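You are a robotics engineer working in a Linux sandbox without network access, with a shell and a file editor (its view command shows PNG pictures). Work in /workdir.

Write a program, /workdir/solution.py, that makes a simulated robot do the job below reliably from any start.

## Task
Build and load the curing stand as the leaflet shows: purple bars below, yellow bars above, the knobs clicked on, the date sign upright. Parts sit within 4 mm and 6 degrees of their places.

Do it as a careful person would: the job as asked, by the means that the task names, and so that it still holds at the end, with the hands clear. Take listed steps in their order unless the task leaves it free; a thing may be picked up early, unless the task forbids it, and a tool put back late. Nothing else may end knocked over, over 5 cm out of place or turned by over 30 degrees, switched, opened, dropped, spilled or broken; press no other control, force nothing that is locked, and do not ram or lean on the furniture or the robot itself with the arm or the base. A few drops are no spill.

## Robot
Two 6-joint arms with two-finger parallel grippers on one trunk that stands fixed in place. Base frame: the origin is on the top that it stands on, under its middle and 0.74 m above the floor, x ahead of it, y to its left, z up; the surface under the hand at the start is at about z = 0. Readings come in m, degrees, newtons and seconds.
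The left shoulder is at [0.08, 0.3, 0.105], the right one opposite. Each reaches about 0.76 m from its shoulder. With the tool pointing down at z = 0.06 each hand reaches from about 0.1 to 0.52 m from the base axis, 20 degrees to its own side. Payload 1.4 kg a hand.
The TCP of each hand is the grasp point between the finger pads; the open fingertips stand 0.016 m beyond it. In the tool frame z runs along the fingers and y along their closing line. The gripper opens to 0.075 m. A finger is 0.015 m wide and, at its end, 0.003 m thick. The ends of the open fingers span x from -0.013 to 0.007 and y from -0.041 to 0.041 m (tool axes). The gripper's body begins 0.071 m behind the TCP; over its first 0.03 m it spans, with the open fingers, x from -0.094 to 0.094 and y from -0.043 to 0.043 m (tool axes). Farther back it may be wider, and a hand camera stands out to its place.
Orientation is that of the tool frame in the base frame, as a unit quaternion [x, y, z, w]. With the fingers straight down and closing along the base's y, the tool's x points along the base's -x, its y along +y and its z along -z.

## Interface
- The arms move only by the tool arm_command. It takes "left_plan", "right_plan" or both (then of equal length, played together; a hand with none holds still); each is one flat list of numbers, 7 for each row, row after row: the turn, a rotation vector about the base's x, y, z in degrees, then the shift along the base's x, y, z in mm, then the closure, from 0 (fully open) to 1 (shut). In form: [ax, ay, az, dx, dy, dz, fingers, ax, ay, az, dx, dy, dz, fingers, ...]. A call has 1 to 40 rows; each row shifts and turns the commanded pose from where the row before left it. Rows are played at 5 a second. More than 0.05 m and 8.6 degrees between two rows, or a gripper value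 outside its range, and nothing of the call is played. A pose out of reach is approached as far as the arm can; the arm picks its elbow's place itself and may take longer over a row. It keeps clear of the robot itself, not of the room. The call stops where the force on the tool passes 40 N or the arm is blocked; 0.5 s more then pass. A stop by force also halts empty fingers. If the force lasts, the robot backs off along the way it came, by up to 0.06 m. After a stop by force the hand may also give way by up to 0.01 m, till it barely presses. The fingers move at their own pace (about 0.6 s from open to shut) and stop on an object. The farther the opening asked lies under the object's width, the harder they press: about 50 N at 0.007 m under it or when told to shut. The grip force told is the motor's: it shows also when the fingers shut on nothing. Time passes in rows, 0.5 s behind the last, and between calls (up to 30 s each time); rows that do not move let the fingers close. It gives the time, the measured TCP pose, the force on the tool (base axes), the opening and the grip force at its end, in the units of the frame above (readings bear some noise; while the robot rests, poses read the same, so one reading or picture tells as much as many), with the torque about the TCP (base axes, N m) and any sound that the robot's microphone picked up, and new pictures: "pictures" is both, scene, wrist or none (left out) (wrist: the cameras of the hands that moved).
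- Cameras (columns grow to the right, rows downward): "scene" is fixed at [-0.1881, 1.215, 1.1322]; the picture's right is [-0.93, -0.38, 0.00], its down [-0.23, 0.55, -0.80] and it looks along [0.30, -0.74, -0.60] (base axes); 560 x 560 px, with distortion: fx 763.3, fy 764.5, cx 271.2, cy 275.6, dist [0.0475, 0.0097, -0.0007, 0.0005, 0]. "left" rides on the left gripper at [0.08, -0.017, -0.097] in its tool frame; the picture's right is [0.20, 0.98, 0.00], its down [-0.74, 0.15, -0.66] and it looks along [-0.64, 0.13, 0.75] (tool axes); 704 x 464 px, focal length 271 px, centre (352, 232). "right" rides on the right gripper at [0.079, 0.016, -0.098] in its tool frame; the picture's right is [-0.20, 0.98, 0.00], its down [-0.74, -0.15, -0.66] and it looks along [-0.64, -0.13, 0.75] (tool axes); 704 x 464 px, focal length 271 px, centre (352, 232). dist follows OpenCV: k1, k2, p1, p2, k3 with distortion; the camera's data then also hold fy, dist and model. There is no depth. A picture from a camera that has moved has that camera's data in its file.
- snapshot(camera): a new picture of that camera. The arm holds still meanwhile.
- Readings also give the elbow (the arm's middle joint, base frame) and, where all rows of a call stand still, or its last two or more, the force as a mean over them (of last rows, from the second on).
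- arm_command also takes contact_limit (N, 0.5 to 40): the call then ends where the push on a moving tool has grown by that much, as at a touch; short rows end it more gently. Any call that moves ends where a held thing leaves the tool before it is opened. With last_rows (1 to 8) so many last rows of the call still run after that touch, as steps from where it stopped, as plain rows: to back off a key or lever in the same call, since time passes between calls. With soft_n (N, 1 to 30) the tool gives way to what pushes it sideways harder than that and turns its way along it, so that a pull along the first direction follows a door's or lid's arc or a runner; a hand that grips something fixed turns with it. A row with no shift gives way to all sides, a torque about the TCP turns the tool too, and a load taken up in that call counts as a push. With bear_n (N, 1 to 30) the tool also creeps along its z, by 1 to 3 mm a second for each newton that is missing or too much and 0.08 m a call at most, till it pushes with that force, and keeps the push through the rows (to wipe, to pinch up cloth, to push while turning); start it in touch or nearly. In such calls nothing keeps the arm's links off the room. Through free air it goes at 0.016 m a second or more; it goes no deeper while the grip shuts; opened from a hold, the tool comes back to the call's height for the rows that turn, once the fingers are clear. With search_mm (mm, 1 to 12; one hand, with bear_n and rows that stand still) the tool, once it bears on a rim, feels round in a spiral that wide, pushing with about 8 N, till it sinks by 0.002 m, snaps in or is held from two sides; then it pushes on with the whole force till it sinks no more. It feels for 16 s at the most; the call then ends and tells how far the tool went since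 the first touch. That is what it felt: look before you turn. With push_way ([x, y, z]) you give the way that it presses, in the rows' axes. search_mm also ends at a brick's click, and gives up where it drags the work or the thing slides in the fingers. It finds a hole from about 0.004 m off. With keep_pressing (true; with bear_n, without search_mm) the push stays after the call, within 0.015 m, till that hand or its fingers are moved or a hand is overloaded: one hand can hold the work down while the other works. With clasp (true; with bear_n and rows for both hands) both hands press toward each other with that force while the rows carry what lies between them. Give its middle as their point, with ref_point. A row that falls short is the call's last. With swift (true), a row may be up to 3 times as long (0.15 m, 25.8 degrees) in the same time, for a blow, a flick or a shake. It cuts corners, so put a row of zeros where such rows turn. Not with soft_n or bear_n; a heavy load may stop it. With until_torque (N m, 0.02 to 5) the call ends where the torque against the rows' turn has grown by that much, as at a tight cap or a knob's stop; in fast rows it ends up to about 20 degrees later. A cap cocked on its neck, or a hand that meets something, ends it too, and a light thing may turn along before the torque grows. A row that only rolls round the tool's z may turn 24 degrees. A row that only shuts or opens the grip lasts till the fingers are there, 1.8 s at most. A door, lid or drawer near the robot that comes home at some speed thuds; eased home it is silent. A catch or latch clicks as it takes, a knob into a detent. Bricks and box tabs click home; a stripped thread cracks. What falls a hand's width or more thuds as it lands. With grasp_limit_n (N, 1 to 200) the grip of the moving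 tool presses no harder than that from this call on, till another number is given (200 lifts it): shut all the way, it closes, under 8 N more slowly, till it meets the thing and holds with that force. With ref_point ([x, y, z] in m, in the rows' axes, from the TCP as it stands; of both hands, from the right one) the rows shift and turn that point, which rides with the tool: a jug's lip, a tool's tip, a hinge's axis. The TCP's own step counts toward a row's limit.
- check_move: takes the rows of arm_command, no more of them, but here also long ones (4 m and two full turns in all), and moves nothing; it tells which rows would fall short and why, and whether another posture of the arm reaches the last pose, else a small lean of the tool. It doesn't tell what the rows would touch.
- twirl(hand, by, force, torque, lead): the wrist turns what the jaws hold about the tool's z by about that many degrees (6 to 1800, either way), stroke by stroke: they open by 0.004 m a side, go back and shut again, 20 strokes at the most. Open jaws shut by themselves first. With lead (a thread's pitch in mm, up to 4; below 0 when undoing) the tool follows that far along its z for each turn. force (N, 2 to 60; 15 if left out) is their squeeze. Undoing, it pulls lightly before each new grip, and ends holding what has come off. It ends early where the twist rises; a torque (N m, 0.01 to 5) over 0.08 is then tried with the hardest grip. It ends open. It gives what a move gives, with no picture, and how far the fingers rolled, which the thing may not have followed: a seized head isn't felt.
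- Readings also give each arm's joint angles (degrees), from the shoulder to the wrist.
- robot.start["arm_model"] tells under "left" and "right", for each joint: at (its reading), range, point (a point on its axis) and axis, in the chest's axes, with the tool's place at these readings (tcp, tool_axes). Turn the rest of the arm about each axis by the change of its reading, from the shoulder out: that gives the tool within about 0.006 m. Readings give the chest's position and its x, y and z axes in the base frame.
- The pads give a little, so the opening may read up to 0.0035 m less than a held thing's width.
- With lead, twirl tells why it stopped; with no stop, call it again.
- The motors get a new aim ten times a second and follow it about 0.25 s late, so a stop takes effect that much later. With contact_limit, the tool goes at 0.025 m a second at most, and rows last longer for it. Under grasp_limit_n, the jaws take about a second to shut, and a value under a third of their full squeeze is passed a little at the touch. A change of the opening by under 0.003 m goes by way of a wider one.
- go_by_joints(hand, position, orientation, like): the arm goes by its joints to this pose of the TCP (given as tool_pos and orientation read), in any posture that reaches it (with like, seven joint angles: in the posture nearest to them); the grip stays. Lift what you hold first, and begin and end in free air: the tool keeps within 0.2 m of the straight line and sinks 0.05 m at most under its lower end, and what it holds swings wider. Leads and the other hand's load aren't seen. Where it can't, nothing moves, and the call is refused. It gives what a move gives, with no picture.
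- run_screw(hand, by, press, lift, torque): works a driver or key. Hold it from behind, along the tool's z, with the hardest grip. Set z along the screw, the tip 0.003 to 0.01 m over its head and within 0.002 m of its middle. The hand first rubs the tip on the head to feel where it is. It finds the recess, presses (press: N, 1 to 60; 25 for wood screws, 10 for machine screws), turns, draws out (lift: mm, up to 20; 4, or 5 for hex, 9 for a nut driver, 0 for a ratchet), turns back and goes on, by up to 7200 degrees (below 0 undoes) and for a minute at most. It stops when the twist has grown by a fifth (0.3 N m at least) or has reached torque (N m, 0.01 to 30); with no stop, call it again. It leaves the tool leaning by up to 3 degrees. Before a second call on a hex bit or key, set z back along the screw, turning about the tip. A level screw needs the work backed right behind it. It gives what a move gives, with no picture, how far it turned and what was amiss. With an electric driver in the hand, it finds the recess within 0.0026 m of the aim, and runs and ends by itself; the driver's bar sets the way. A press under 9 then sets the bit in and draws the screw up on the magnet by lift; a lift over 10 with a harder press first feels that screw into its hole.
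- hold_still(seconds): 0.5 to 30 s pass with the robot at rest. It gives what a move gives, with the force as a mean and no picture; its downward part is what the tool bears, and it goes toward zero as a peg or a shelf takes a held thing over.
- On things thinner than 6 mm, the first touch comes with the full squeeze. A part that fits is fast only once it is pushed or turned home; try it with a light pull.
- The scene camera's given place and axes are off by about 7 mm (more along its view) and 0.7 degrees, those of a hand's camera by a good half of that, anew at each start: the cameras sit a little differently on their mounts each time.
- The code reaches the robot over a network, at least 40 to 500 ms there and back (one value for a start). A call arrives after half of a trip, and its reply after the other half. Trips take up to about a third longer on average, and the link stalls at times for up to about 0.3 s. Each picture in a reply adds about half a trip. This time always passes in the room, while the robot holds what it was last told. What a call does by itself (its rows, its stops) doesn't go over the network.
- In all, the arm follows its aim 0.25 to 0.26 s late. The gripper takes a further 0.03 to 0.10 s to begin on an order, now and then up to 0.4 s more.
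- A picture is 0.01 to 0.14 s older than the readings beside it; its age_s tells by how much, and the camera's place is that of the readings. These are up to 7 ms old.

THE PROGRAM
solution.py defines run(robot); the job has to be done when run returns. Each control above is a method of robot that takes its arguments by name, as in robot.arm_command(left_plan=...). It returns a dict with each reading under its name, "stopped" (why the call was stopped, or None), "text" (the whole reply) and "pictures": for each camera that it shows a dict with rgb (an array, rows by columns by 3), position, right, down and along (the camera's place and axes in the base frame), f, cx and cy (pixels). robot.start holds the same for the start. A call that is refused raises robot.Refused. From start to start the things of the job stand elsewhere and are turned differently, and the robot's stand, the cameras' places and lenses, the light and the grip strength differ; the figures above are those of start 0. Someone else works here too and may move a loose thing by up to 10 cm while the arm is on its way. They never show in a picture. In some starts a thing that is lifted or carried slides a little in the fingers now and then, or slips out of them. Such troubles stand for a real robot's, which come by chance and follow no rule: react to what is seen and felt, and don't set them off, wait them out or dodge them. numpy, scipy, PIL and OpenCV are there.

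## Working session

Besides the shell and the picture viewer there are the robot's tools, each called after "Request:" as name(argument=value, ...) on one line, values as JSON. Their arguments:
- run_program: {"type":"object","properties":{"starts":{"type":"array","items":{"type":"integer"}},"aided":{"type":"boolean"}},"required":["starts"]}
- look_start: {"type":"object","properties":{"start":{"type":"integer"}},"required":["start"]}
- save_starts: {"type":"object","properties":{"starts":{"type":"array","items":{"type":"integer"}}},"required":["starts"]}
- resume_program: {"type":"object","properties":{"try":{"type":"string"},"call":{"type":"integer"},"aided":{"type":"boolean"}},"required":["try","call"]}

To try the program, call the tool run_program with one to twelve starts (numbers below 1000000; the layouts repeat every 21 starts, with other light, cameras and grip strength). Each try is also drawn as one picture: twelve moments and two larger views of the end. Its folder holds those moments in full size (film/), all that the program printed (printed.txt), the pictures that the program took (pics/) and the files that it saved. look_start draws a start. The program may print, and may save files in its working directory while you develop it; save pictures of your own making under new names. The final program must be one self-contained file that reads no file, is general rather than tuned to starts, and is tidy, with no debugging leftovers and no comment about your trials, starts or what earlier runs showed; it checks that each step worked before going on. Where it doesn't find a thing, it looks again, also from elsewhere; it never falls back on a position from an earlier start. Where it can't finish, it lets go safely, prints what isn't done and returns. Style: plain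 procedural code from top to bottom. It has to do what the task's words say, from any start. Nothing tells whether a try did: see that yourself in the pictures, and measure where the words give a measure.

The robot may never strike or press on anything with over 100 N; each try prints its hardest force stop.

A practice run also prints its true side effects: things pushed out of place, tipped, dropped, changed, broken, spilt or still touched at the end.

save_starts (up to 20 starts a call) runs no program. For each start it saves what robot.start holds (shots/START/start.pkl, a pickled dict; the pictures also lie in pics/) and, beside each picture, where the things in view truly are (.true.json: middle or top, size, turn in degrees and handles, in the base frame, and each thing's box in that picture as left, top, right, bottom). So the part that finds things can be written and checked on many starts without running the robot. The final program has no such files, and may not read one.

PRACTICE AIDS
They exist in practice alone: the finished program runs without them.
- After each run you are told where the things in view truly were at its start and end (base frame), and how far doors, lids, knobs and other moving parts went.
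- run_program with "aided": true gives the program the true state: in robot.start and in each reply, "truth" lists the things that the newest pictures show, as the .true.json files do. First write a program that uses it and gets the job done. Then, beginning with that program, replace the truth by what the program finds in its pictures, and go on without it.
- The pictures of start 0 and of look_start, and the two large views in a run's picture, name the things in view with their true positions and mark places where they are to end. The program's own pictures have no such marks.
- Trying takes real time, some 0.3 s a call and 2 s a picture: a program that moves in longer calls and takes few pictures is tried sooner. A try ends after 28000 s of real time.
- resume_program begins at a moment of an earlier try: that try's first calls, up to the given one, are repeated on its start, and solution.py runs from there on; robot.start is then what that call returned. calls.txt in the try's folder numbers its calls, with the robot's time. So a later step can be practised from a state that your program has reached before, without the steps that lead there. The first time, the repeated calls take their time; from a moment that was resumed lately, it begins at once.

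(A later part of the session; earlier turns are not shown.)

```bash
cd /workdir/src; cat s8_survey.py s9_work.py; cat ../dev/hook.py ../dev/lg.py ../dev/ld.py
```

```text
from s7_move import *


# ---------------------------------------------------------------- the survey

# Joint readings from which a hand camera overlooks its side of the table, and the jaws' opening for each.
SURVEY = [([-19, -26, 81, 80, 120, -73], OPEN), ([-27, -7, 105, 74, 132, -101], 0), ([-98, -20, 86, 73, 84, 97], 0),
          ([-88, -13, 110, 77, 56, 104], 0), ([-18, -10, 97, 77, 55, 104], 0), ([12, -2, 100, 78, 57, 94], 0),
          ([45, -15, 97, 76, 90, 0], OPEN), ([55, -12, 100, 76, 118, -95], 0)]
LAID_OUT = {"purple": 4, "base": 1, "deck": 1, "full rack": 1, "yellow": 4, "knob": 4, "holder": 1}
WANTED = {"base": 1, "deck": 1, "purple": 4, "yellow": 4, "knob": 4, "holder": 1, "sign": 1, "post": 4, "rack": 1}
SURE = 0.62  # the least agreement with which a thing counts as found


def swing_to(robot, hand, read, opening=None):
    """Moves high over the table, straight to these joint readings."""
    send(robot, hand, paced(hand, densify(hand, [joints_now(hand), true_joints(hand, np.array(read, float))])), opening)


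def raise_hands(robot):
    """Draws both hands straight up from between the things and parks them."""
    for hand, arm in ARMS.items():
        take_stock(robot.start, hand)
        arm.update(opening=OPEN, load=None, mount=inv(arm["command"]) @ told_camera(robot.start["pictures"][hand]))
    for hand, arm in ARMS.items():
        start = arm["command"]
        x, y, _ = start[:3, 3] - FOOT[hand][:3, 3]
        outward = turn(Z, np.degrees(np.arctan2(y, x)))
        poses = [shift(*start[:2, 3], z) @ outward @ turn(Y, -lean) @ inv(outward) @ DOWN for z, lean in ((0.15, 6), (0.18, 13), (0.21, 20))]
        send(robot, hand, paced(hand, true_joints(hand, joints_of(hand, np.array([start] + poses), told=True)), 0.6))
        swing_to(robot, hand, PARKED)


def survey(robot):
    """Looks over the table with both hands, calibrates the arms on the pictures and finds all things."""
    views = []
    for hand in SIDE:
        for read, opening in SURVEY:
            swing_to(robot, hand, read, opening)
            views.append(look(robot, hand))
        swing_to(robot, hand, PARKED, OPEN)
        calibrate_mount(hand, views)
    for view in views:
        place_view(view)
    pairs = calibrate_by_features(views)
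    known = find(views, "leaflet", 2, [], where=leaflet_line(pairs))
    marks = []
    for kind, count in LAID_OUT.items():
        marks += [thing for thing in find(views, kind, count, known + marks) if thing["match"] > 0.45]
        if kind in ("deck", "yellow"):
            calibrate_by_things(views, marks, pairs)
            for thing in marks:
                fit(views, thing, spread(0.01, 2, 4, 0.01), marks)
    calibrate_by_things(views, marks, pairs)
    known += [dict(kind="trunk", T=np.eye(4))] + [dict(kind="pedestal", T=arm["foot"]) for arm in ARMS.values()]
    dbg('survey', ' '.join('%s %.2f' % (t['kind'], agreement(views, t, marks)[0]) for t in marks))
    THINGS[:] = known + [single for thing in marks if agreement(views, thing, marks)[0] > SURE - 0.07 for single in contents(thing)]
    CLUTTER[:] = map_clutter(views, THINGS)


def missing(kind):
    return WANTED[kind] - sum(thing["kind"] == kind for thing in THINGS)


def stand_parts():
    return [thing for thing in THINGS if thing["kind"] == "base" or "place" in thing]


def move_stand(change):
    for thing in stand_parts():
        thing["T"] = change @ thing["T"]


def find_stand(views):
    """Fits the stand with all that is built on it, and looks round for it if it has been moved."""
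    base, others = the("base"), without(*stand_parts())
    riders = [(thing["kind"], inv(base["T"]) @ thing["T"]) for thing in stand_parts() if thing is not base]
    tries = [refit(views, dict(base, riders=riders), spread(0.01, 1, 3, 0.01), others)]
    if tries[0]["match"] < SURE:
        near = np.linalg.norm(GROUND - base["T"][:3, 3], axis=-1) < 0.16
        for _, T in likely_poses(views, "base", np.eye(4), others, 5, near):
            tries += [refit(views, dict(base, T=T @ half, riders=riders), spread(0.01, 2, 5, 0.01), others) for half in HALF_TURNS]
    best = max(tries, key=lambda thing: thing["match"])
    dbg('  stand', '%.2f %.2f' % (tries[0]['match'], best['match']), step_between(base['T'], best['T'])[3:] * 1e3)
    if best["match"] > 0.5:
        move_stand(best["T"] @ inv(base["T"]))


def look_again(robot):
    """Looks over the table from other places, and finds again what is not where it was."""
    views = []
    for hand in SIDE:
        for read, _ in SURVEY:
            goal = true_joints(hand, read + RANDOM.uniform(-1, 1, 6) * [10, 4, 4, 5, 10, 10])
            if clearance(hand, goal, OPEN, obstacles(hand)) > 0.025:
                travel(robot, hand, goal, 0)
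                views.append(look(robot, hand))
        park(robot, hand)
    if not missing("base"):
        find_stand(views)
    for thing in [thing for thing in without(*stand_parts()) if thing["kind"] in WANTED]:
        seen = refit(views, thing, spread(0.3, 2, 2, 0.3), without(thing))
        if seen["match"] < SURE - 0.07:
            dbg('  gone', thing['kind'], thing['T'][:3, 3] * 1e3, '%.2f %d' % (seen['match'], seen['shown']))
        thing.update(T=seen["T"], gone=seen["match"] < SURE - 0.07)
    THINGS[:] = [thing for thing in THINGS if not thing.pop("gone", False)]
    for kind in WANTED:
        for thing in find(views, kind, missing(kind), THINGS, rests=3) if missing(kind) > 0 else ():
            dbg('  found', kind, thing['T'][:3, 3] * 1e3, thing['T'][:3, 2], '%.2f %d' % (thing['match'], thing['shown']))
            if thing["match"] > SURE:
                THINGS.extend(single for single in contents(thing) if missing(single["kind"]))
    CLUTTER[:] = map_clutter(views, THINGS)
from s8_survey import *


# ---------------------------------------------------------------- taking and placing

# How widely each try feels round for the seat, and how far it sinks in each row.
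SEARCHES = np.array([(2, 0.55), (3, 0.4), (4, 0.4), (3, 0.3), (5, 0.3), (4, 0.3)]) / 1000


def see_stand(view, kind):
    """Fits the part of the stand that the next parts go on, and moves all that is built along with it."""
    anchor = the(kind)
    posts = [thing for thing in stand_parts() if thing["kind"] == "post" and kind == "base"]
    riders = [("post", inv(anchor["T"]) @ post["T"]) for post in posts]
    seen = refit([view], dict(anchor, riders=riders), spread(0.08, 0.3, 1.5, 0.6), without(anchor, *posts))
    dbg('  stand', kind, '%.2f %d' % (seen['match'], seen['shown']), step_between(anchor['T'], seen['T'])[3:] * 1e3, np.degrees(step_between(anchor['T'], seen['T'])[:3]), 'doubt', seen['doubt'][3:] * 1e3)
    if seen["match"] > 0.5:
        move_stand(seen["T"] @ inv(anchor["T"]))
    elif seen["shown"] > 80:
        raise RuntimeError("the stand is not where it was")


def holds(hand, width):
    return -0.0045 < ARMS[hand]["width"] - width < 0.002 and ARMS[hand]["width"] > 0.001


def see_load(view, thing):
    """Fits the held thing, which can only have slid or turned between the pads."""
    if not holds(view["hand"], thing["width"]):
        raise RuntimeError(f"the {thing['kind']} part has slipped")
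    back = inv(view["tool"])
    others = [dict(other, T=back @ other["T"]) for other in without(thing)]
    sigma = np.r_[np.radians([0.4, 2.5, 0.4]), 0.0012, 0.0005, 0.0012]
    held = refit([dict(view, tool=np.eye(4), C=back @ view["C"])], dict(thing, T=thing["taken"]), sigma, others)
    dbg('  load', '%.2f %d' % (held['match'], held['shown']), step_between(thing['taken'], held['T'])[3:] * 1e3, np.degrees(step_between(thing['taken'], held['T'])[:3]), 'doubt', held['doubt'][3:] * 1e3, truth(dict(thing, T=view['tool'] @ held['T'])))
    if held["match"] > 0.35:
        thing["grip"] = held["T"]
    thing["T"] = view["tool"] @ thing["grip"]


def widest_opening(hand, tool, width):
    q = joints_of(hand, up(tool, np.array([0.004, 0.016, 0.03])))
    openings = np.minimum(width + np.array([0.06, 0.04, 0.03, 0.02, 0.014]), OPEN)
    return openings[np.argmax([min(clearance(hand, q, opening, obstacles(hand)).min(), 0.007) for opening in openings])]


def take(robot, move):
    """Looks at the thing from close by, grips it and lifts it. False if it has to be planned for anew."""
    hand, thing, tool = move["hand"], move["thing"], move["take"]
    kind = PARTS[thing["kind"]]
    width = kind["widths"][move["grip"]]
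    travel(robot, hand, joints_of(hand, up(tool, kind["rise"])), widest_opening(hand, tool, width))
    view = look(robot, hand)
    seen = refit([view], thing, spread(0.15, 2, 3, 0.4), without(thing))
    step = step_between(thing["T"], seen["T"])
    dbg('  target', 'open %.0f' % (ARMS[hand]['opening'] * 1e3), '%.2f %d' % (seen['match'], seen['shown']), step[3:] * 1e3, np.degrees(step[:3]), 'doubt', seen['doubt'][3:] * 1e3)
    dbg('  others', ' '.join('%s %.2f/%d' % (t['kind'], t['match'], t['shown']) for t in [refit([view], t, spread(0.15, 1, 2, 0.4), without(t)) for t in without(thing, *stand_parts()) if t['kind'] in WANTED and np.linalg.norm(t['T'][:2, 3] - thing['T'][:2, 3]) < 0.25] if t['shown'] > 10 and t['match'] < 0.6))
    if seen["match"] < 0.5:
        raise RuntimeError(f"the {thing['kind']} part is not where it was")
    tool, thing["T"] = seen["T"] @ inv(thing["T"]) @ tool, seen["T"]
    if np.linalg.norm(step[3:]) > 0.008 or np.linalg.norm(step[:3]) > np.radians(8):
        return False
    slide(robot, hand, up(tool, 0.004))
    if settle(robot, hand, tool, 0.0012) > 0.005:
        raise RuntimeError(f"the hand does not get round the {thing['kind']} part")
    set_jaws(robot, hand, 0)
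    dbg('  shut', ARMS[hand]['width'], step_between(tool, tool_now(hand))[3:] * 1e3)
    if not holds(hand, width):
        raise RuntimeError(f"the grip on the {thing['kind']} part has failed")
    grip = shift(*(inv(tool_now(hand)) @ tool)[:3, 3] * [1, 0, 1]) @ inv(kind["grips"][move["grip"]])
    thing.update(grip=grip, taken=grip, width=width, home=tool_now(hand) @ grip)
    ARMS[hand]["load"] = thing
    ease(robot, hand, up(tool, kind["entry"] + 0.008))
    slide(robot, hand, up(tool, kind["rise"]))
    return True


def line_up(robot, hand, anchor, seat):
    """Looks at the load and the stand, and gives the tool's pose at which the load is in its seat."""
    thing, view = ARMS[hand]["load"], look(robot, hand)
    see_load(view, thing)
    if anchor:
        see_stand(view, anchor)
    seat = the(anchor)["T"] @ seat if anchor else seat
    dbg('  miss', step_between(thing['T'], seat)[3:] * 1e3, np.degrees(step_between(thing['T'], seat)[:3]))
    return seat @ inv(thing["grip"])


def snapped(hand):
    return ARMS[hand]["heard"].rfind("snap") > ARMS[hand]["heard"].rfind("pop")


def open_jaws(robot, hand, by):
    relax(robot, hand)
    set_jaws(robot, hand, min(ARMS[hand]["width"] + by, OPEN))


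def click_on(robot, hand, goal):
    """Presses the knob harder and harder until it snaps on and stays on when the jaws open."""
    for force in (0, 8, 14, 22):
        if force:
            ease(robot, hand, goal, force=force)
        if snapped(hand):
            open_jaws(robot, hand, 0.008)
            if snapped(hand):
                return True
            set_jaws(robot, hand, 0)
    return False


def seat_load(robot, hand, seat, depth, anchor=None):
    """Carries the load over its seat (a pose on the anchor, or on the table), and feels it in by that depth."""
    thing = ARMS[hand]["load"]
    rise = PARTS[thing["kind"]]["rise"]
    travel(robot, hand, joints_of(hand, up((the(anchor)["T"] @ seat if anchor else seat) @ inv(thing["grip"]), rise)), load=thing)
    for circle, pace in SEARCHES:
        goal = line_up(robot, hand, anchor, seat)
        slide(robot, hand, up(goal, depth + 0.008))
        settle(robot, hand, up(goal, depth + 0.005))
        goal = line_up(robot, hand, anchor, seat)
        if np.linalg.norm(step_between(tool_now(hand), goal)[3:5]) > 0.001:
            settle(robot, hand, up(goal, depth + 0.005))
        ARMS[hand]["heard"] = ""
        if ease(robot, hand, up(goal, max(depth - 0.0075, -0.001)), pace, circle * (depth > 0)) < 0.0045:
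            left = ease(robot, hand, goal, 0.0015, 0.001 * (depth > 0), 3)
            if left < 0.006 and click_on(robot, hand, goal) if thing["kind"] == "knob" and anchor else left < 0.0035:
                return
        relax(robot, hand)
        slide(robot, hand, up(goal, min(depth + 0.02, rise)))
    raise RuntimeError(f"the {thing['kind']} part does not go in")


def let_go(robot, hand, rise):
    """Opens the jaws a little and draws the hand straight up."""
    arm = ARMS[hand]
    if arm["load"]:
        arm["load"]["T"] = tool_now(hand) @ arm["load"]["grip"]
    arm.update(load=None, droop=np.zeros(6))
    if arm["opening"] == 0:
        open_jaws(robot, hand, 0.015)
    slide(robot, hand, up(tool_now(hand), rise))


def stand_upright(robot, hand, seat):
    """Lets the sign drop to the slot's floor between half-open jaws, and guides its top edge upright with them."""
    sign, slot = ARMS[hand]["load"], place_pose("sign", 0)
    pinched = the("base")["T"] @ seat @ shift(0, 0, 0.037)
    guide = moved(pinched, np.r_[np.radians(5) * slot[:3, X], up(slot, 0.042)[:3, 3] - pinched[:3, 3]]) @ shift(0, 0, -0.037) @ inv(sign["grip"])
    relax(robot, hand)
    for attempt in range(4):
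        if attempt:
            ease(robot, hand, guide)
            settle(robot, hand, guide, 0.0012)
        set_jaws(robot, hand, 0.0075)
        if not attempt:
            ease(robot, hand, guide, 0.001)
        set_jaws(robot, hand, 0.018)
        ease(robot, hand, up(guide, 0.025))
        seen = refit([look(robot, hand)], dict(sign, T=slot), spread(3, 0.5, 0.5, 0.7), without(sign))
        dbg('  upright', '%.2f %d' % (seen['match'], seen['shown']), (inv(slot) @ seen['T'])[:3, 3] * 1e3, np.degrees(step_between(np.eye(4), inv(slot) @ seen['T'])[:3]), truth(seen))
        if seen["T"][Z, Z] > np.cos(np.radians(3.5)):
            break


def check_place(robot, hand, thing):
    """Looks whether the thing that was let go sits in its place."""
    view = look(robot, hand)
    see_stand(view, "deck" if thing["kind"] == "deck" else PARTS[thing["kind"]]["anchor"])
    seen = refit([view], thing, spread(2, 1.5, 1.5, 1.5), without(thing))
    off = step_between(thing["T"], seen["T"])
    dbg('  check', '%.2f %d' % (seen['match'], seen['shown']), off[3:] * 1e3, np.degrees(off[:3]), 'doubt', seen['doubt'][3:] * 1e3, truth(thing))
    if thing["kind"] != "knob" and seen["shown"] > 15 and (seen["match"] < 0.4 or np.abs(off[3:]).max() > 0.0045 or np.abs(off[:3]).max() > np.radians(5)):
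        del thing["place"]
        thing["T"] = seen["T"]
        raise RuntimeError(f"the {thing['kind']} part is not in its place")


def carry_out(robot, move):
    """Takes one part and sets it in its place, or on a spot of the table."""
    hand, thing = move["hand"], move["thing"]
    kind = PARTS[thing["kind"]]
    park(robot, "left" if hand == "right" else "right")
    seat = move["put"] @ inv(kind["grips"][move["grip"]])
    if move["place"] is not None:
        seat = inv(the(kind["anchor"])["T"]) @ seat
    if thing["kind"] == "deck":  # once in the hand, it hides the posts
        travel(robot, hand, joints_of(hand, up(move["put"], kind["rise"])))
        see_stand(look(robot, hand), "base")
    if not take(robot, move):
        return
    if move["place"] is None:
        seat_load(robot, hand, seat, 0)
        let_go(robot, hand, kind["rise"])
        return
    seat_load(robot, hand, seat, kind["entry"] - kind["releases"][move["grip"], Z, 3], kind["anchor"])
    if thing["kind"] == "sign":
        stand_upright(robot, hand, seat)
    let_go(robot, hand, kind["rise"] * (thing["kind"] != "sign"))
    thing.update(T=place_pose(thing["kind"], move["place"]), place=move["place"])
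    check_place(robot, hand, thing)


def clear_hands(robot):
    """Puts back what a hand still holds, and parks both hands."""
    for hand, arm in ARMS.items():
        if arm["load"] and holds(hand, arm["load"]["width"]):
            relax(robot, hand)
            slide(robot, hand, up(tool_now(hand), 0.025))
            seat_load(robot, hand, arm["load"]["home"], PARTS[arm["load"]["kind"]]["entry"] * (arm["load"]["kind"] in ("post", "sign")))
        if np.abs(arm["aim"] - PARKED).max() > 3:
            let_go(robot, hand, 0.035)
            told = robot.hold_still(seconds=0.5)
            take_stock(robot.go_by_joints(hand=hand, position=told[hand + "_tool_pos"], orientation=told[hand + "_orientation"], like=told[hand + "_joint angles"]), hand)
            arm["command"] = told_tool(told, hand)
            park(robot, hand)


def go_on(robot):
    troubles, in_doubt = 0, any(map(missing, WANTED))
    for _ in range(100):
        kind = next((kind for kind in PARTS if free_places(kind)), None)
        if kind is None or troubles > 5:
            break
        checkpoint()
        try:
            if in_doubt:
                clear_hands(robot)
                look_again(robot)
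                in_doubt = False
            move = plan_move(kind, min(troubles, 3))
            dbg(kind, move['hand'], 'grip', move['grip'], 'place', move['place'], '%.1f' % move['rating'], move['thing']['T'][:2, 3])
            if in_reach(robot, move["hand"], move["take"]) and in_reach(robot, move["hand"], move["put"]):
                carry_out(robot, move)
            troubles = 0 if "place" in move["thing"] else troubles
        except RuntimeError as trouble:
            print("Trouble:", trouble)
            troubles, in_doubt = troubles + 1, True
    checkpoint()
    for hand in SIDE:
        park(robot, hand)
    print("Not done:", [kind for kind in PARTS if free_places(kind)])


def run(robot):
    raise_hands(robot)
    survey(robot)
    go_on(robot)


# ======== development only
import pickle as _pk, time as _tm, os as _os, traceback as _tb
np.set_printoptions(precision=2, suppress=True, linewidth=200)
class _Logged:
    def __init__(s, robot, n=0):
        s._r, s.n, s.start, s.Refused = robot, n, robot.start, robot.Refused
        s.f = open('log.pk', 'wb'); s._put('start', {}, robot.start)
    def _put(s, name, kw, r):
        q = dict(r)
        if q.get('pictures'):
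            q['pictures'] = {k: dict(p, rgb=cv2.imencode('.png', np.asarray(p['rgb']))[1]) for k, p in q['pictures'].items()}
        state = (dict((h, dict(a)) for h, a in ARMS.items()), [dict(t) for t in THINGS]) if q.get('pictures') else None
        _pk.dump((s.n, name, kw, q, state), s.f); s.f.flush()
    def __getattr__(s, name):
        def call(**kw):
            try: r = getattr(s._r, name)(**kw)
            except s.Refused as e: print('REFUSED', name, e); raise
            s.n += 1; s._put(name, kw, r); CALL[0] = s.n
            if r.get('truth'): TRUTH[:] = r['truth']
            if r.get('heard') and r['heard'] != 'snap': print('  [%d] heard: %s' % (s.n, r['heard']))
            if r.get('stopped'): print('  [%d] stopped: %s' % (s.n, r['stopped']))
            return r
        return call
CALL = [0]; TRUTH = []
def truth(thing):
    if not TRUTH: return ''
    c = apply(thing['T'], np.vstack(SHAPES[thing['kind']]['solids'])); c = (c.min(0) + c.max(0)) / 2
    t = min(TRUTH, key=lambda t: np.linalg.norm(t['centre'] - c))
    return 'TRUE %s %s yaw %s tilt %s' % (t['name'].split()[-1], np.array(t['centre']) * 1e3, t['yaw'], t['tilt'])
def dbg(*a): print('[%d]' % CALL[0], *a)
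def checkpoint(): _pk.dump((ARMS, THINGS, CLUTTER.astype(np.float32), CALIBRATION), open('cp%03d.pk' % CALL[0], 'wb'))
def restore(robot):
    run_, n = open('/workdir/dev/resume.txt').read().split()
    a, t, c, cal = _pk.load(open('/workdir/runs/%s/cp%03d.pk' % (run_, int(n)), 'rb'))
    for h in a: a[h].setdefault('aim', joints_of(h, a[h]['command'], True)); a[h].setdefault('load', None)
    ARMS.update(a); THINGS[:] = t; CLUTTER[:] = c; CALIBRATION[:] = cal; robot.n = CALL[0] = int(n)
_run = run
def run(robot):
    t0 = _tm.time(); robot = _Logged(robot)
    try:
        if robot.start['t'] > 1: restore(robot); go_on(robot)
        else: _run(robot)
    except Exception: print(_tb.format_exc())
    print(' ' * 2400 + 'real %.0f s, cpu %.0f s' % (_tm.time() - t0, _tm.process_time()))
from ld import *
from s6_plan import *
def runs(n): return sorted(glob.glob('/workdir/runs/%03d_*'%n))
def log(run):
    if isinstance(run,int): run=runs(run)[0]
    elif '/' not in run: run='/workdir/runs/'+run
    out={}
    with open(run+'/log.pk','rb') as f:
        while True:
            try: n,name,kw,r,state=pickle.load(f)
            except EOFError: break
            out[n]=(name,kw,r,state)
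    return out
def view_at(L,n,hand=None):
    name,kw,r,state=L[n]; hand=hand or list(r['pictures'])[0]
    r=dict(r,pictures={k:dict(p,rgb=cv2.imdecode(p['rgb'],1)) for k,p in r['pictures'].items()})
    ARMS.update(state[0]); THINGS[:]=state[1]
    return make_view(r,hand)
def pics(L): return [n for n in L if L[n][2].get('pictures') and L[n][0]!='start']
def commands(L,h):
    T=told_tool(L[min(L)][2],h); out={}
    for n in L:
        for row in np.reshape(L[n][1].get(h+'_plan',[]),(-1,7)): T=moved(T,np.r_[np.radians(row[:3]),row[3:6]/1e3])
        out[n]=T
    return out
def torque(r,h):
    q=told_joints(r,h); A=tool_of(h,q,True); J=np.array([step_between(A,B) for B in tool_of(h,q+.01*np.eye(6),True)])/np.radians(.01)
    return J@np.r_[r[h+'_ft_torque'],r[h+'_ft_force']]
import sys,pickle,glob; sys.path.insert(0,'/workdir/src')
import numpy as np
np.set_printoptions(precision=2,suppress=True,linewidth=200)
def replies(run):
    return [(h,r) for h,T,r,prev in pickle.load(open(f'/workdir/runs/{run}/log.pkl','rb')) if h in r.get('pictures',{})]
SURV=['006_start2']+sorted(f.split('/')[-1] for f in glob.glob('/workdir/runs/007_*') if glob.glob(f+'/log.pkl'))
import cv2
def init(R):
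    import s1_arm as a, s4_cal as c
    c.CALIBRATION[:]=0
    for hand in a.SIDE:
        r=[r for h,r in R if h==hand][0]
        a.ARMS[hand]=dict(foot=a.FOOT[hand]@a.turn(1,-1),offsets=np.zeros(6),mount=a.inv(a.told_tool(r,hand))@a.told_camera(r['pictures'][hand]))
def draw(v,things,others=None,scale=2,crop=None,extra=()):
    import s3_see as s
    im=cv2.resize(np.clip(v['image'],0,255).astype(np.uint8)[:,:,::-1],None,fx=scale,fy=scale,interpolation=cv2.INTER_CUBIC); U=[]
    for t in things:
        uv=s.seen_edges(v,t,others if others is not None else list(things)+s.hand_parts(v))['uv']; U.append(uv)
        for p in uv: cv2.circle(im,tuple((((p+.5)*scale-.5)*16).astype(int)),10,(255,0,0) if t['kind'] not in('purple',) else (0,255,0),-1,cv2.LINE_AA,4)
    if isinstance(crop,str):
        a=np.vstack(U); crop=np.r_[np.maximum(a.min(0)-14,0),a.max(0)+14] if len(a) else [0,0,50,50]
    if crop is not None:
        c=(np.array(crop)*scale).astype(int); im=im[c[1]:c[3],c[0]:c[2]]
    return im
def show(ims,cols=2,scale=1):
    from mont import mont
    mont(ims,'/workdir/tmp/m.png',cols,scale)
KIND={'curing stand base':'base','slatted deck':'deck','corner post':'post','new lavender soap bar':'purple','new calendula soap bar':'yellow','date sign':'sign','post knob':'knob'}
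def truth_things(R):
    import s1_arm as a
    out={}
    for h,r in R:
        for t in r.get('truth') or []:
            k=KIND[t['name']]; c=t['centre']
            z={'purple':.03,'yellow':.03,'post':.006,'sign':.008}.get(k,0)
            out[(k,round(c[0],2),round(c[1],2))]=dict(kind=k,T=a.shift(c[0],c[1],z)@a.turn(2,t['yaw'])@a.shift(0,0.0145*(k=='base'),0))
    return list(out.values())

def save_cal(run,extra=None):
    import s1_arm as a
    pickle.dump((dict(a.ARMS),None,extra),open(f'/workdir/runs/{run}/cal.pkl','wb'))
def load_cal(run):
    import s1_arm as a
    arms,T,extra=pickle.load(open(f'/workdir/runs/{run}/cal.pkl','rb')); a.ARMS.update(arms)
    return extra
```

```bash
cd /workdir/runs; ls 015_start53; grep -v -E "settle|others|miss" 015_start53/printed.txt | cut -c1-200 | head -120
```

```text
calls.txt
cp046.pk
cp056.pk
cp1004.pk
cp1005.pk
cp1031.pk
cp1054.pk
cp1077.pk
cp1101.pk
cp1124.pk
cp1147.pk
cp1170.pk
cp1181.pk
cp1233.pk
cp129.pk
cp151.pk
cp175.pk
cp221.pk
cp262.pk
cp308.pk
cp330.pk
cp353.pk
cp377.pk
cp379.pk
cp402.pk
cp403.pk
cp425.pk
cp448.pk
cp461.pk
cp532.pk
cp533.pk
cp559.pk
cp585.pk
cp606.pk
cp632.pk
cp656.pk
cp680.pk
cp704.pk
cp727.pk
cp753.pk
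cp778.pk
cp780.pk
cp782.pk
cp808.pk
cp835.pk
cp864.pk
cp908.pk
cp931.pk
cp955.pk
cp977.pk
film
film.png
log.pk
pics
printed.txt
solution.py
[46] survey purple 0.90 purple 0.94 purple 0.90 purple 0.81 base 0.86 deck 0.86 full rack 0.88 yellow 0.94 yellow 0.93 yellow 0.87 yellow 0.85 knob 0.95 knob 0.95 knob 0.95 knob 0.85 holder 0.64
[46] purple left grip 3 place 3 14.0 [0.25 0.59]
[50]   target open 75 0.89 134 [-1.37  0.68  0.32] [-0.01 -0.05  0.31] doubt [0.07 0.08 0.24]
[53]   shut 0.0244 [-0.08 -0.15  0.07]
[54]   ease 0.0 0.0 [-0.84 -0.52 -6.13] [-0.54  0.55 -0.29] F [ 0.5  0.4 -1.9] 
  [56] stopped: stopped in row 13 (left hand): the held thing left the tool; the commanded pose is now the measured one
Trouble: the left arm was stopped: stopped in row 13 (left hand): the held thing left the tool; the commanded pose is now the measured one
[103]   stand 0.87 0.87 [ 0.52 -0.16  0.  ]
[103]   gone purple [267.47 575.25 116.49] 0.23 614
[103]   gone holder [284.84 708.45  -0.  ] 0.31 568
[103]   found purple [290.57 626.98  12.2 ] [0.87 0.49 0.  ] 0.61 720
[103]   found holder [ 270.13 -685.86   -0.  ] [-0. -0.  1.] 0.45 1081
[103] purple left grip 3 place 3 14.6 [-0.01  0.52]
[107]   target open 75 0.89 134 [-0.5   0.69  0.05] [ 0.1  -0.29  0.25] doubt [0.06 0.08 0.24]
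[110]   shut 0.0244 [ 0.19  0.07 -0.47]
[111]   ease 0.0 0.0 [-0.15 -0.03 -2.65] [-0.42 -0.2   0.03] F [-1.1  0.1 -1.8] 
[115]   load 0.77 81 [-0.38  0.04 -0.73] [ 0.42 -0.22  0.1 ] doubt [0.06 0.05 0.14] TRUE bar [222. 257.  96.] yaw 173.0 tilt 1
[115]   stand base 0.96 864 [-0.82  1.04  0.53] [0.01 0.07 0.13] doubt [0.05 0.06 0.11]
[121]   load 0.79 81 [-0.65 -0.   -0.52] [0.43 0.73 0.15] doubt [0.06 0.05 0.12] TRUE bar [217. 259.  61.] yaw 173.0 tilt 0
[121]   stand base 0.96 872 [ 0.57 -0.83  0.19] [ 0.01  0.03 -0.21] doubt [0.04 0.06 0.09]
[124]   ease 0.0 2.0 [ 0.2  -0.74  2.33] [-0.26 -0.17 -0.01] F [ 0.8 -0.6 -0.7] 
[125]   ease 3 1.0 [-0.28 -0.02  0.97] [-0.12  0.16  0.22] F [-0.7  0.1  2.6] 
[129]   stand base 0.94 911 [-0.17  0.47 -0.12] [-0.02  0.01  0.15] doubt [0.05 0.07 0.11]
[129]   check 0.93 109 [-1.73 -0.73  0.86] [-0.25  0.49  0.23] doubt [0.12 0.04 0.21] TRUE bar [216. 257.  50.] yaw 174.0 tilt 0
[129] purple left grip 3 place 1 14.0 [0.14 0.57]
[133]   target open 75 0.97 134 [-0.52  0.49  0.49] [-0.37  0.   -0.01] doubt [0.08 0.05 0.27]
[136]   shut 0.0248 [-0.05 -0.28  0.44]
[137]   ease 0.0 0.0 [ 0.63  0.24 -3.53] [-0.58 -0.1  -0.09] F [-1.  -0.5 -1. ] 
[140]   load 0.79 81 [-0.16  0.31 -0.83] [-0.1  -0.19  0.14] doubt [0.07 0.06 0.13] TRUE bar [229. 355.  95.] yaw 174.0 tilt 0
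[140]   stand base 0.92 559 [-0.38 -0.65 -0.14] [ 0.01  0.03 -0.12] doubt [0.05 0.05 0.1 ]
[144]   load 0.79 82 [-0.04  0.12 -1.54] [-0.46  1.19 -0.12] doubt [0.06 0.05 0.15] TRUE bar [227. 353.  60.] yaw 174.0 tilt 1
[144]   stand base 0.94 551 [0.63 0.19 0.13] [-0.01 -0.    0.01] doubt [0.05 0.05 0.09]
[146]   ease 0.0 2.0 [-1.58  0.36  2.47] [ 0.28  0.29 -0.04] F [-1.2 -0.2 -0.4] 
[147]   ease 3 1.0 [-1.07  0.05  1.25] [ 0.18  0.41 -0.16] F [-0.5  0.7  1. ] 
[151]   stand base 0.91 627 [-0.21 -0.02 -0.18] [-0.   -0.    0.14] doubt [0.05 0.06 0.1 ]
[151]   check 0.97 120 [-1.98  0.1   1.05] [-0.13  0.44 -0.13] doubt [0.14 0.04 0.24] TRUE bar [227. 353.  50.] yaw 173.0 tilt 0
[151] purple left grip 4 place 0 13.3 [0.34 0.56]
[155]   target open 75 0.91 134 [-0.52  1.23  0.15] [0.04 0.02 0.59] doubt [0.04 0.13 0.25]
[159]   shut 0.0248 [-0.06  0.93 -0.35]
[160]   ease 0.0 0.0 [-2.57 -1.11 -6.64] [-0.75  0.84  0.21] F [-0.3 -0.7 -2. ] 
[163]   load 0.76 88 [-0.27  0.03 -0.29] [1.03 0.58 0.23] doubt [0.06 0.05 0.14] TRUE bar [232. 403.  95.] yaw 174.0 tilt 1
[163]   stand base 0.94 265 [ 0.79 -0.67  0.13] [-0.06 -0.07 -0.18] doubt [0.09 0.05 0.12]
[169]   load 0.74 87 [-0.1   0.05 -0.17] [ 1.04 -0.26  0.24] doubt [0.06 0.05 0.14] TRUE bar [234. 401.  61.] yaw 174.0 tilt 1
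[169]   stand base 0.95 288 [-0.2   0.68  0.35] [-0.02 -0.06 -0.04] doubt [0.07 0.04 0.08]
[170]   ease 0.0 2.0 [ 0.75 -0.06  1.24] [ 0.02 -0.29  0.02] F [-0.5 -0.5 -1.3] 
[171]   ease 3 1.0 [ 0.77 -0.87  0.13] [-0.08 -0.18  0.  ] F [-1.  -0.2  1.7] 
[175]   stand base 0.91 315 [-0.35  0.53 -0.28] [-0.04 -0.03  0.27] doubt [0.09 0.05 0.12]
[175]   check 0.84 112 [ 0.95 -0.66  0.41] [-0.36 -0.22 -0.06] doubt [0.17 0.04 0.21] TRUE bar [234. 400.  50.] yaw 174.0 tilt 0
Trouble: no loose purple part is in sight
[221]   stand 0.82 0.82 [-0.37 -0.78 -0.01]
[221]   gone sign [286.43 710.85   8.09] 0.49 349
[221]   found purple [287.61 623.74  12.2 ] [0.88 0.47 0.  ] 0.53 400
[221]   found holder [287.57 712.2    0.  ] [-0.  0.  1.] 0.44 835
[221]   found sign [231.55 371.95   0.  ] [-0. -0.  1.] 0.53 68
Trouble: no loose purple part is in sight
[262]   stand 0.85 0.85 [ 0.39 -0.14 -0.01]
[262]   found purple [287.7 628.8  12.2] [ 0.87  0.5  -0.  ] 0.60 548
[262]   found holder [ 272.16 -684.47    0.  ] [-0. -0.  1.] 0.38 714
[262]   found sign [234.57 359.85   0.  ] [-0. -0.  1.] 0.75 11
Trouble: no loose purple part is in sight
[304]   stand 0.86 0.86 [-0.04 -0.11 -0.  ]
[304]   gone sign [234.57 359.85   0.  ] 0.00 0
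[304]   found purple [291.27 625.72  12.2 ] [0.87 0.49 0.  ] 0.63 473
[304]   found holder [288.74 711.43   0.  ] [-0.  0.  1.] 0.53 610
[304]   found sign [303.42 576.23  -0.  ] [ 0. -0.  1.] 0.51 276
[304] purple left grip 31 place None 8.5 [0.29 0.63]
[308]   target open 75 0.51 134 [-8.33  2.11 -0.05] [ 0.01 -0.01  1.48] doubt [0.08 0.12 0.31]
[308] purple left grip 31 place None 8.4 [0.28 0.63]
[312]   target open 75 0.54 134 [-0.18  0.57  0.02] [0.02 0.02 0.01] doubt [0.09 0.1  0.31]
[316]   shut 0.0594 [-0.44  0.46  0.35]
[317]   ease 0.0 0.0 [-2.62  0.22 -6.14] [-0.28  0.42  0.01] F [ 0.2  2.2 -1.1] 
[321]   load 0.87 106 [ 1.77  0.25 -0.07] [ 0.   -0.2   0.22] doubt [0.05 0.06 0.09] TRUE bar [234. 105.  57.] yaw -137.0 tilt 90
[325]   load 0.88 105 [ 1.81  0.27 -0.26] [-0.32  0.25 -0.11] doubt [0.04 0.06 0.09] TRUE bar [235. 104.  17.] yaw -136.0 tilt 90
[326]   ease 0.0 0.0 [-0.72 -1.04  2.  ] [-0.3  -0.09  0.1 ] F [ 0.2  0.2 -0.7] 
[327]   ease 3 0.0 [-0.78  0.56  0.52] [ 0.09  0.18 -0.05] F [-0.9  1.6  1.7] 
[330] purple left grip 31 place None 8.5 [0.24 0.1 ]
[334]   target open 75 0.87 134 [-1.45 -0.56  0.11] [ 0.06  0.01 -0.14] doubt [0.05 0.07 0.13]
[337]   shut 0.0594 [-0.41 -0.09 -0.32]
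[338]   ease 0.0 0.0 [-1.76  2.59 -3.39] [ 1.06 -0.06 -0.17] F [ 1.   0.5 -1.6] 
[342]   load 0.84 108 [0.53 0.2  2.16] [-0.3  -0.87  0.09] doubt [0.04 0.05 0.09] TRUE bar [151. 535.  56.] yaw -160.0 tilt 90
[348]   load 0.87 108 [0.46 0.32 2.34] [-0.05 -0.56 -0.09] doubt [0.05 0.06 0.11] TRUE bar [149. 535.  17.] yaw -160.0 tilt 90
[349]   ease 0.0 0.0 [-1.36 -0.14  1.52] [-0.05  0.26  0.12] F [-0.5 -2.1 -0.5] 
[350]   ease 3 0.0 [-1.57  0.27  0.31] [-0.05  0.26  0.23] F [-0.2 -1.2  1.9] 
[353] purple left grip 31 place None 8.4 [0.15 0.54]
[357]   target open 75 0.94 134 [-0.54 -0.4   0.21] [ 0.07 -0.11  0.01] doubt [0.05 0.05 0.12]
[361]   shut 0.0594 [-0.2  -0.47  0.49]
[362]   ease 0.0 0.0 [ 0.14 -0.08 -1.73] [-0.27 -0.27 -0.  ] F [ 0.3  1.  -1.9] 
[365]   load 0.96 106 [-0.72  0.19 -0.04] [-0.06  0.28  0.24] doubt [0.05 0.05 0.09] TRUE bar [103. 504.  55.] yaw -106.0 tilt 90
[371]   load 0.91 107 [-0.71  0.35  0.09] [-0.09  0.25  0.05] doubt [0.05 0.05 0.1 ] TRUE bar [103. 501.  17.] yaw -105.0 tilt 90
[373]   ease 0.0 0.0 [-0.83 -0.92  1.72] [-0.32 -0.05  0.14] F [-0.2  1.4  0.8] 
[374]   ease 3 0.0 [-0.6  -0.92  0.61] [-0.39  0.04 -0.02] F [-0.4 -0.4  1.8] 
[377] purple left grip 31 place None 8.3 [0.11 0.5 ]
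[379]   reach left hand would fall short: row 11 (row 11: the arm would meet the robot's body; short by 0.04 m and 5.0 degrees; no clear posture reaches the last pose from here)
[379] purple left grip 31 place None 8.5 [0.11 0.5 ]
[383]   target open 75 0.95 134 [-0.02 -0.47  0.44] [ 0.06 -0.03 -0.2 ] doubt [0.05 0.06 0.14]
[388]   shut 0.0594 [-0.09 -0.87 -0.03]
[389]   ease 0.0 0.0 [ 0.45 -1.31 -2.06] [-0.31  0.1   0.15] F [-0.1 -0.3 -1.7] 
[393]   load 0.90 106 [-0.04  0.11  0.23] [-0.08 -0.61 -0.08] doubt [0.04 0.05 0.09] TRUE bar [225. 121.  59.] yaw 142.0 tilt 90
[397]   load 0.94 106 [-0.04  0.15  0.33] [ 0.   -0.66 -0.02] doubt [0.04 0.05 0.09] TRUE bar [222. 119.  17.] yaw 142.0 tilt 90
[398]   ease 0.0 0.0 [0.04 0.32 1.67] [-0.14 -0.2   0.2 ] F [ 0.3  0.4 -0.8] 
[399]   ease 3 0.0 [-0.48 -0.21  0.34] [ 0.01 -0.13 -0.16] F [-0.8  0.4  1.2] 
[402] purple right grip 31 place None 8.4 [0.23 0.12]
[403]   reach right hand would fall short: row 10, 11 (row 10: the arm would meet the other arm; short by 0.062 m and 6.0 degrees; no clear posture reaches the last pose from here)
[403] purple left grip 31 place None 8.5 [0.23 0.12]
[407]   target open 75 0.92 134 [-0.31  1.08  0.24] [-0.05 -0.05  0.21] doubt [0.06 0.04 0.12]
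[411]   shut 0.0594 [-0.77  1.03  0.15]
[412]   ease 0.0 0.0 [ 0.44  0.06 -1.76] [-0.17 -0.17  0.03] F [ 0.6  0.6 -1. ] 
[416]   load 0.90 107 [0.73 0.13 5.22] [ 0.09 -1.29  0.22] doubt [0.05 0.06 0.1 ] TRUE bar [114. 514.  53.] yaw 172.0 tilt 90
[420]   load 0.91 106 [ 0.79 -0.    5.12] [-0.12 -1.22  0.31] doubt [0.05 0.06 0.1 ] TRUE bar [114. 513.  16.] yaw 172.0 tilt 90
[421]   ease 0.0 0.0 [-0.92  1.64  1.46] [0.13 0.02 0.29] F [0.6 0.5 0.6] 
[422]   ease 3 0.0 [-0.69 -0.06  0.55] [0.02 0.02 0.52] F [-1.3 -1.9  2. ] 
[425] purple left grip 31 place None 8.4 [0.12 0.51]
[429]   target open 75 0.95 134 [-0.5   0.35 -0.05] [-0.01 -0.17  0.22] doubt [0.05 0.05 0.13]
[433]   shut 0.0594 [-0.67  0.2   0.25]
[434]   ease 0.0 0.0 [ 0.28 -1.33 -2.1 ] [-0.42 -0.35 -0.29] F [ 0.7  0.6 -1. ] 
[437]   load 0.88 106 [-0.6   0.16  0.01] [0.03 0.4  0.01] doubt [0.06 0.06 0.11] TRUE bar [143. 518.  55.] yaw -118.0 tilt 90
[443]   load 0.86 107 [-0.59  0.19 -0.07] [ 0.2   0.4  -0.03] doubt [0.06 0.06 0.11] TRUE bar [142. 519.  17.] yaw -117.0 tilt 90
[444]   ease 0.0 0.0 [ 0.6  -0.16  2.07] [0.04 0.06 0.09] F [-0.7  0.9  0. ] 
[445]   ease 3 0.0 [ 0.71 -1.25  0.56] [-0.15 -0.06 -0.07] F [-0.2 -0.3  1.5] 
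[448] purple left grip 31 place None 8.5 [0.15 0.52]
```

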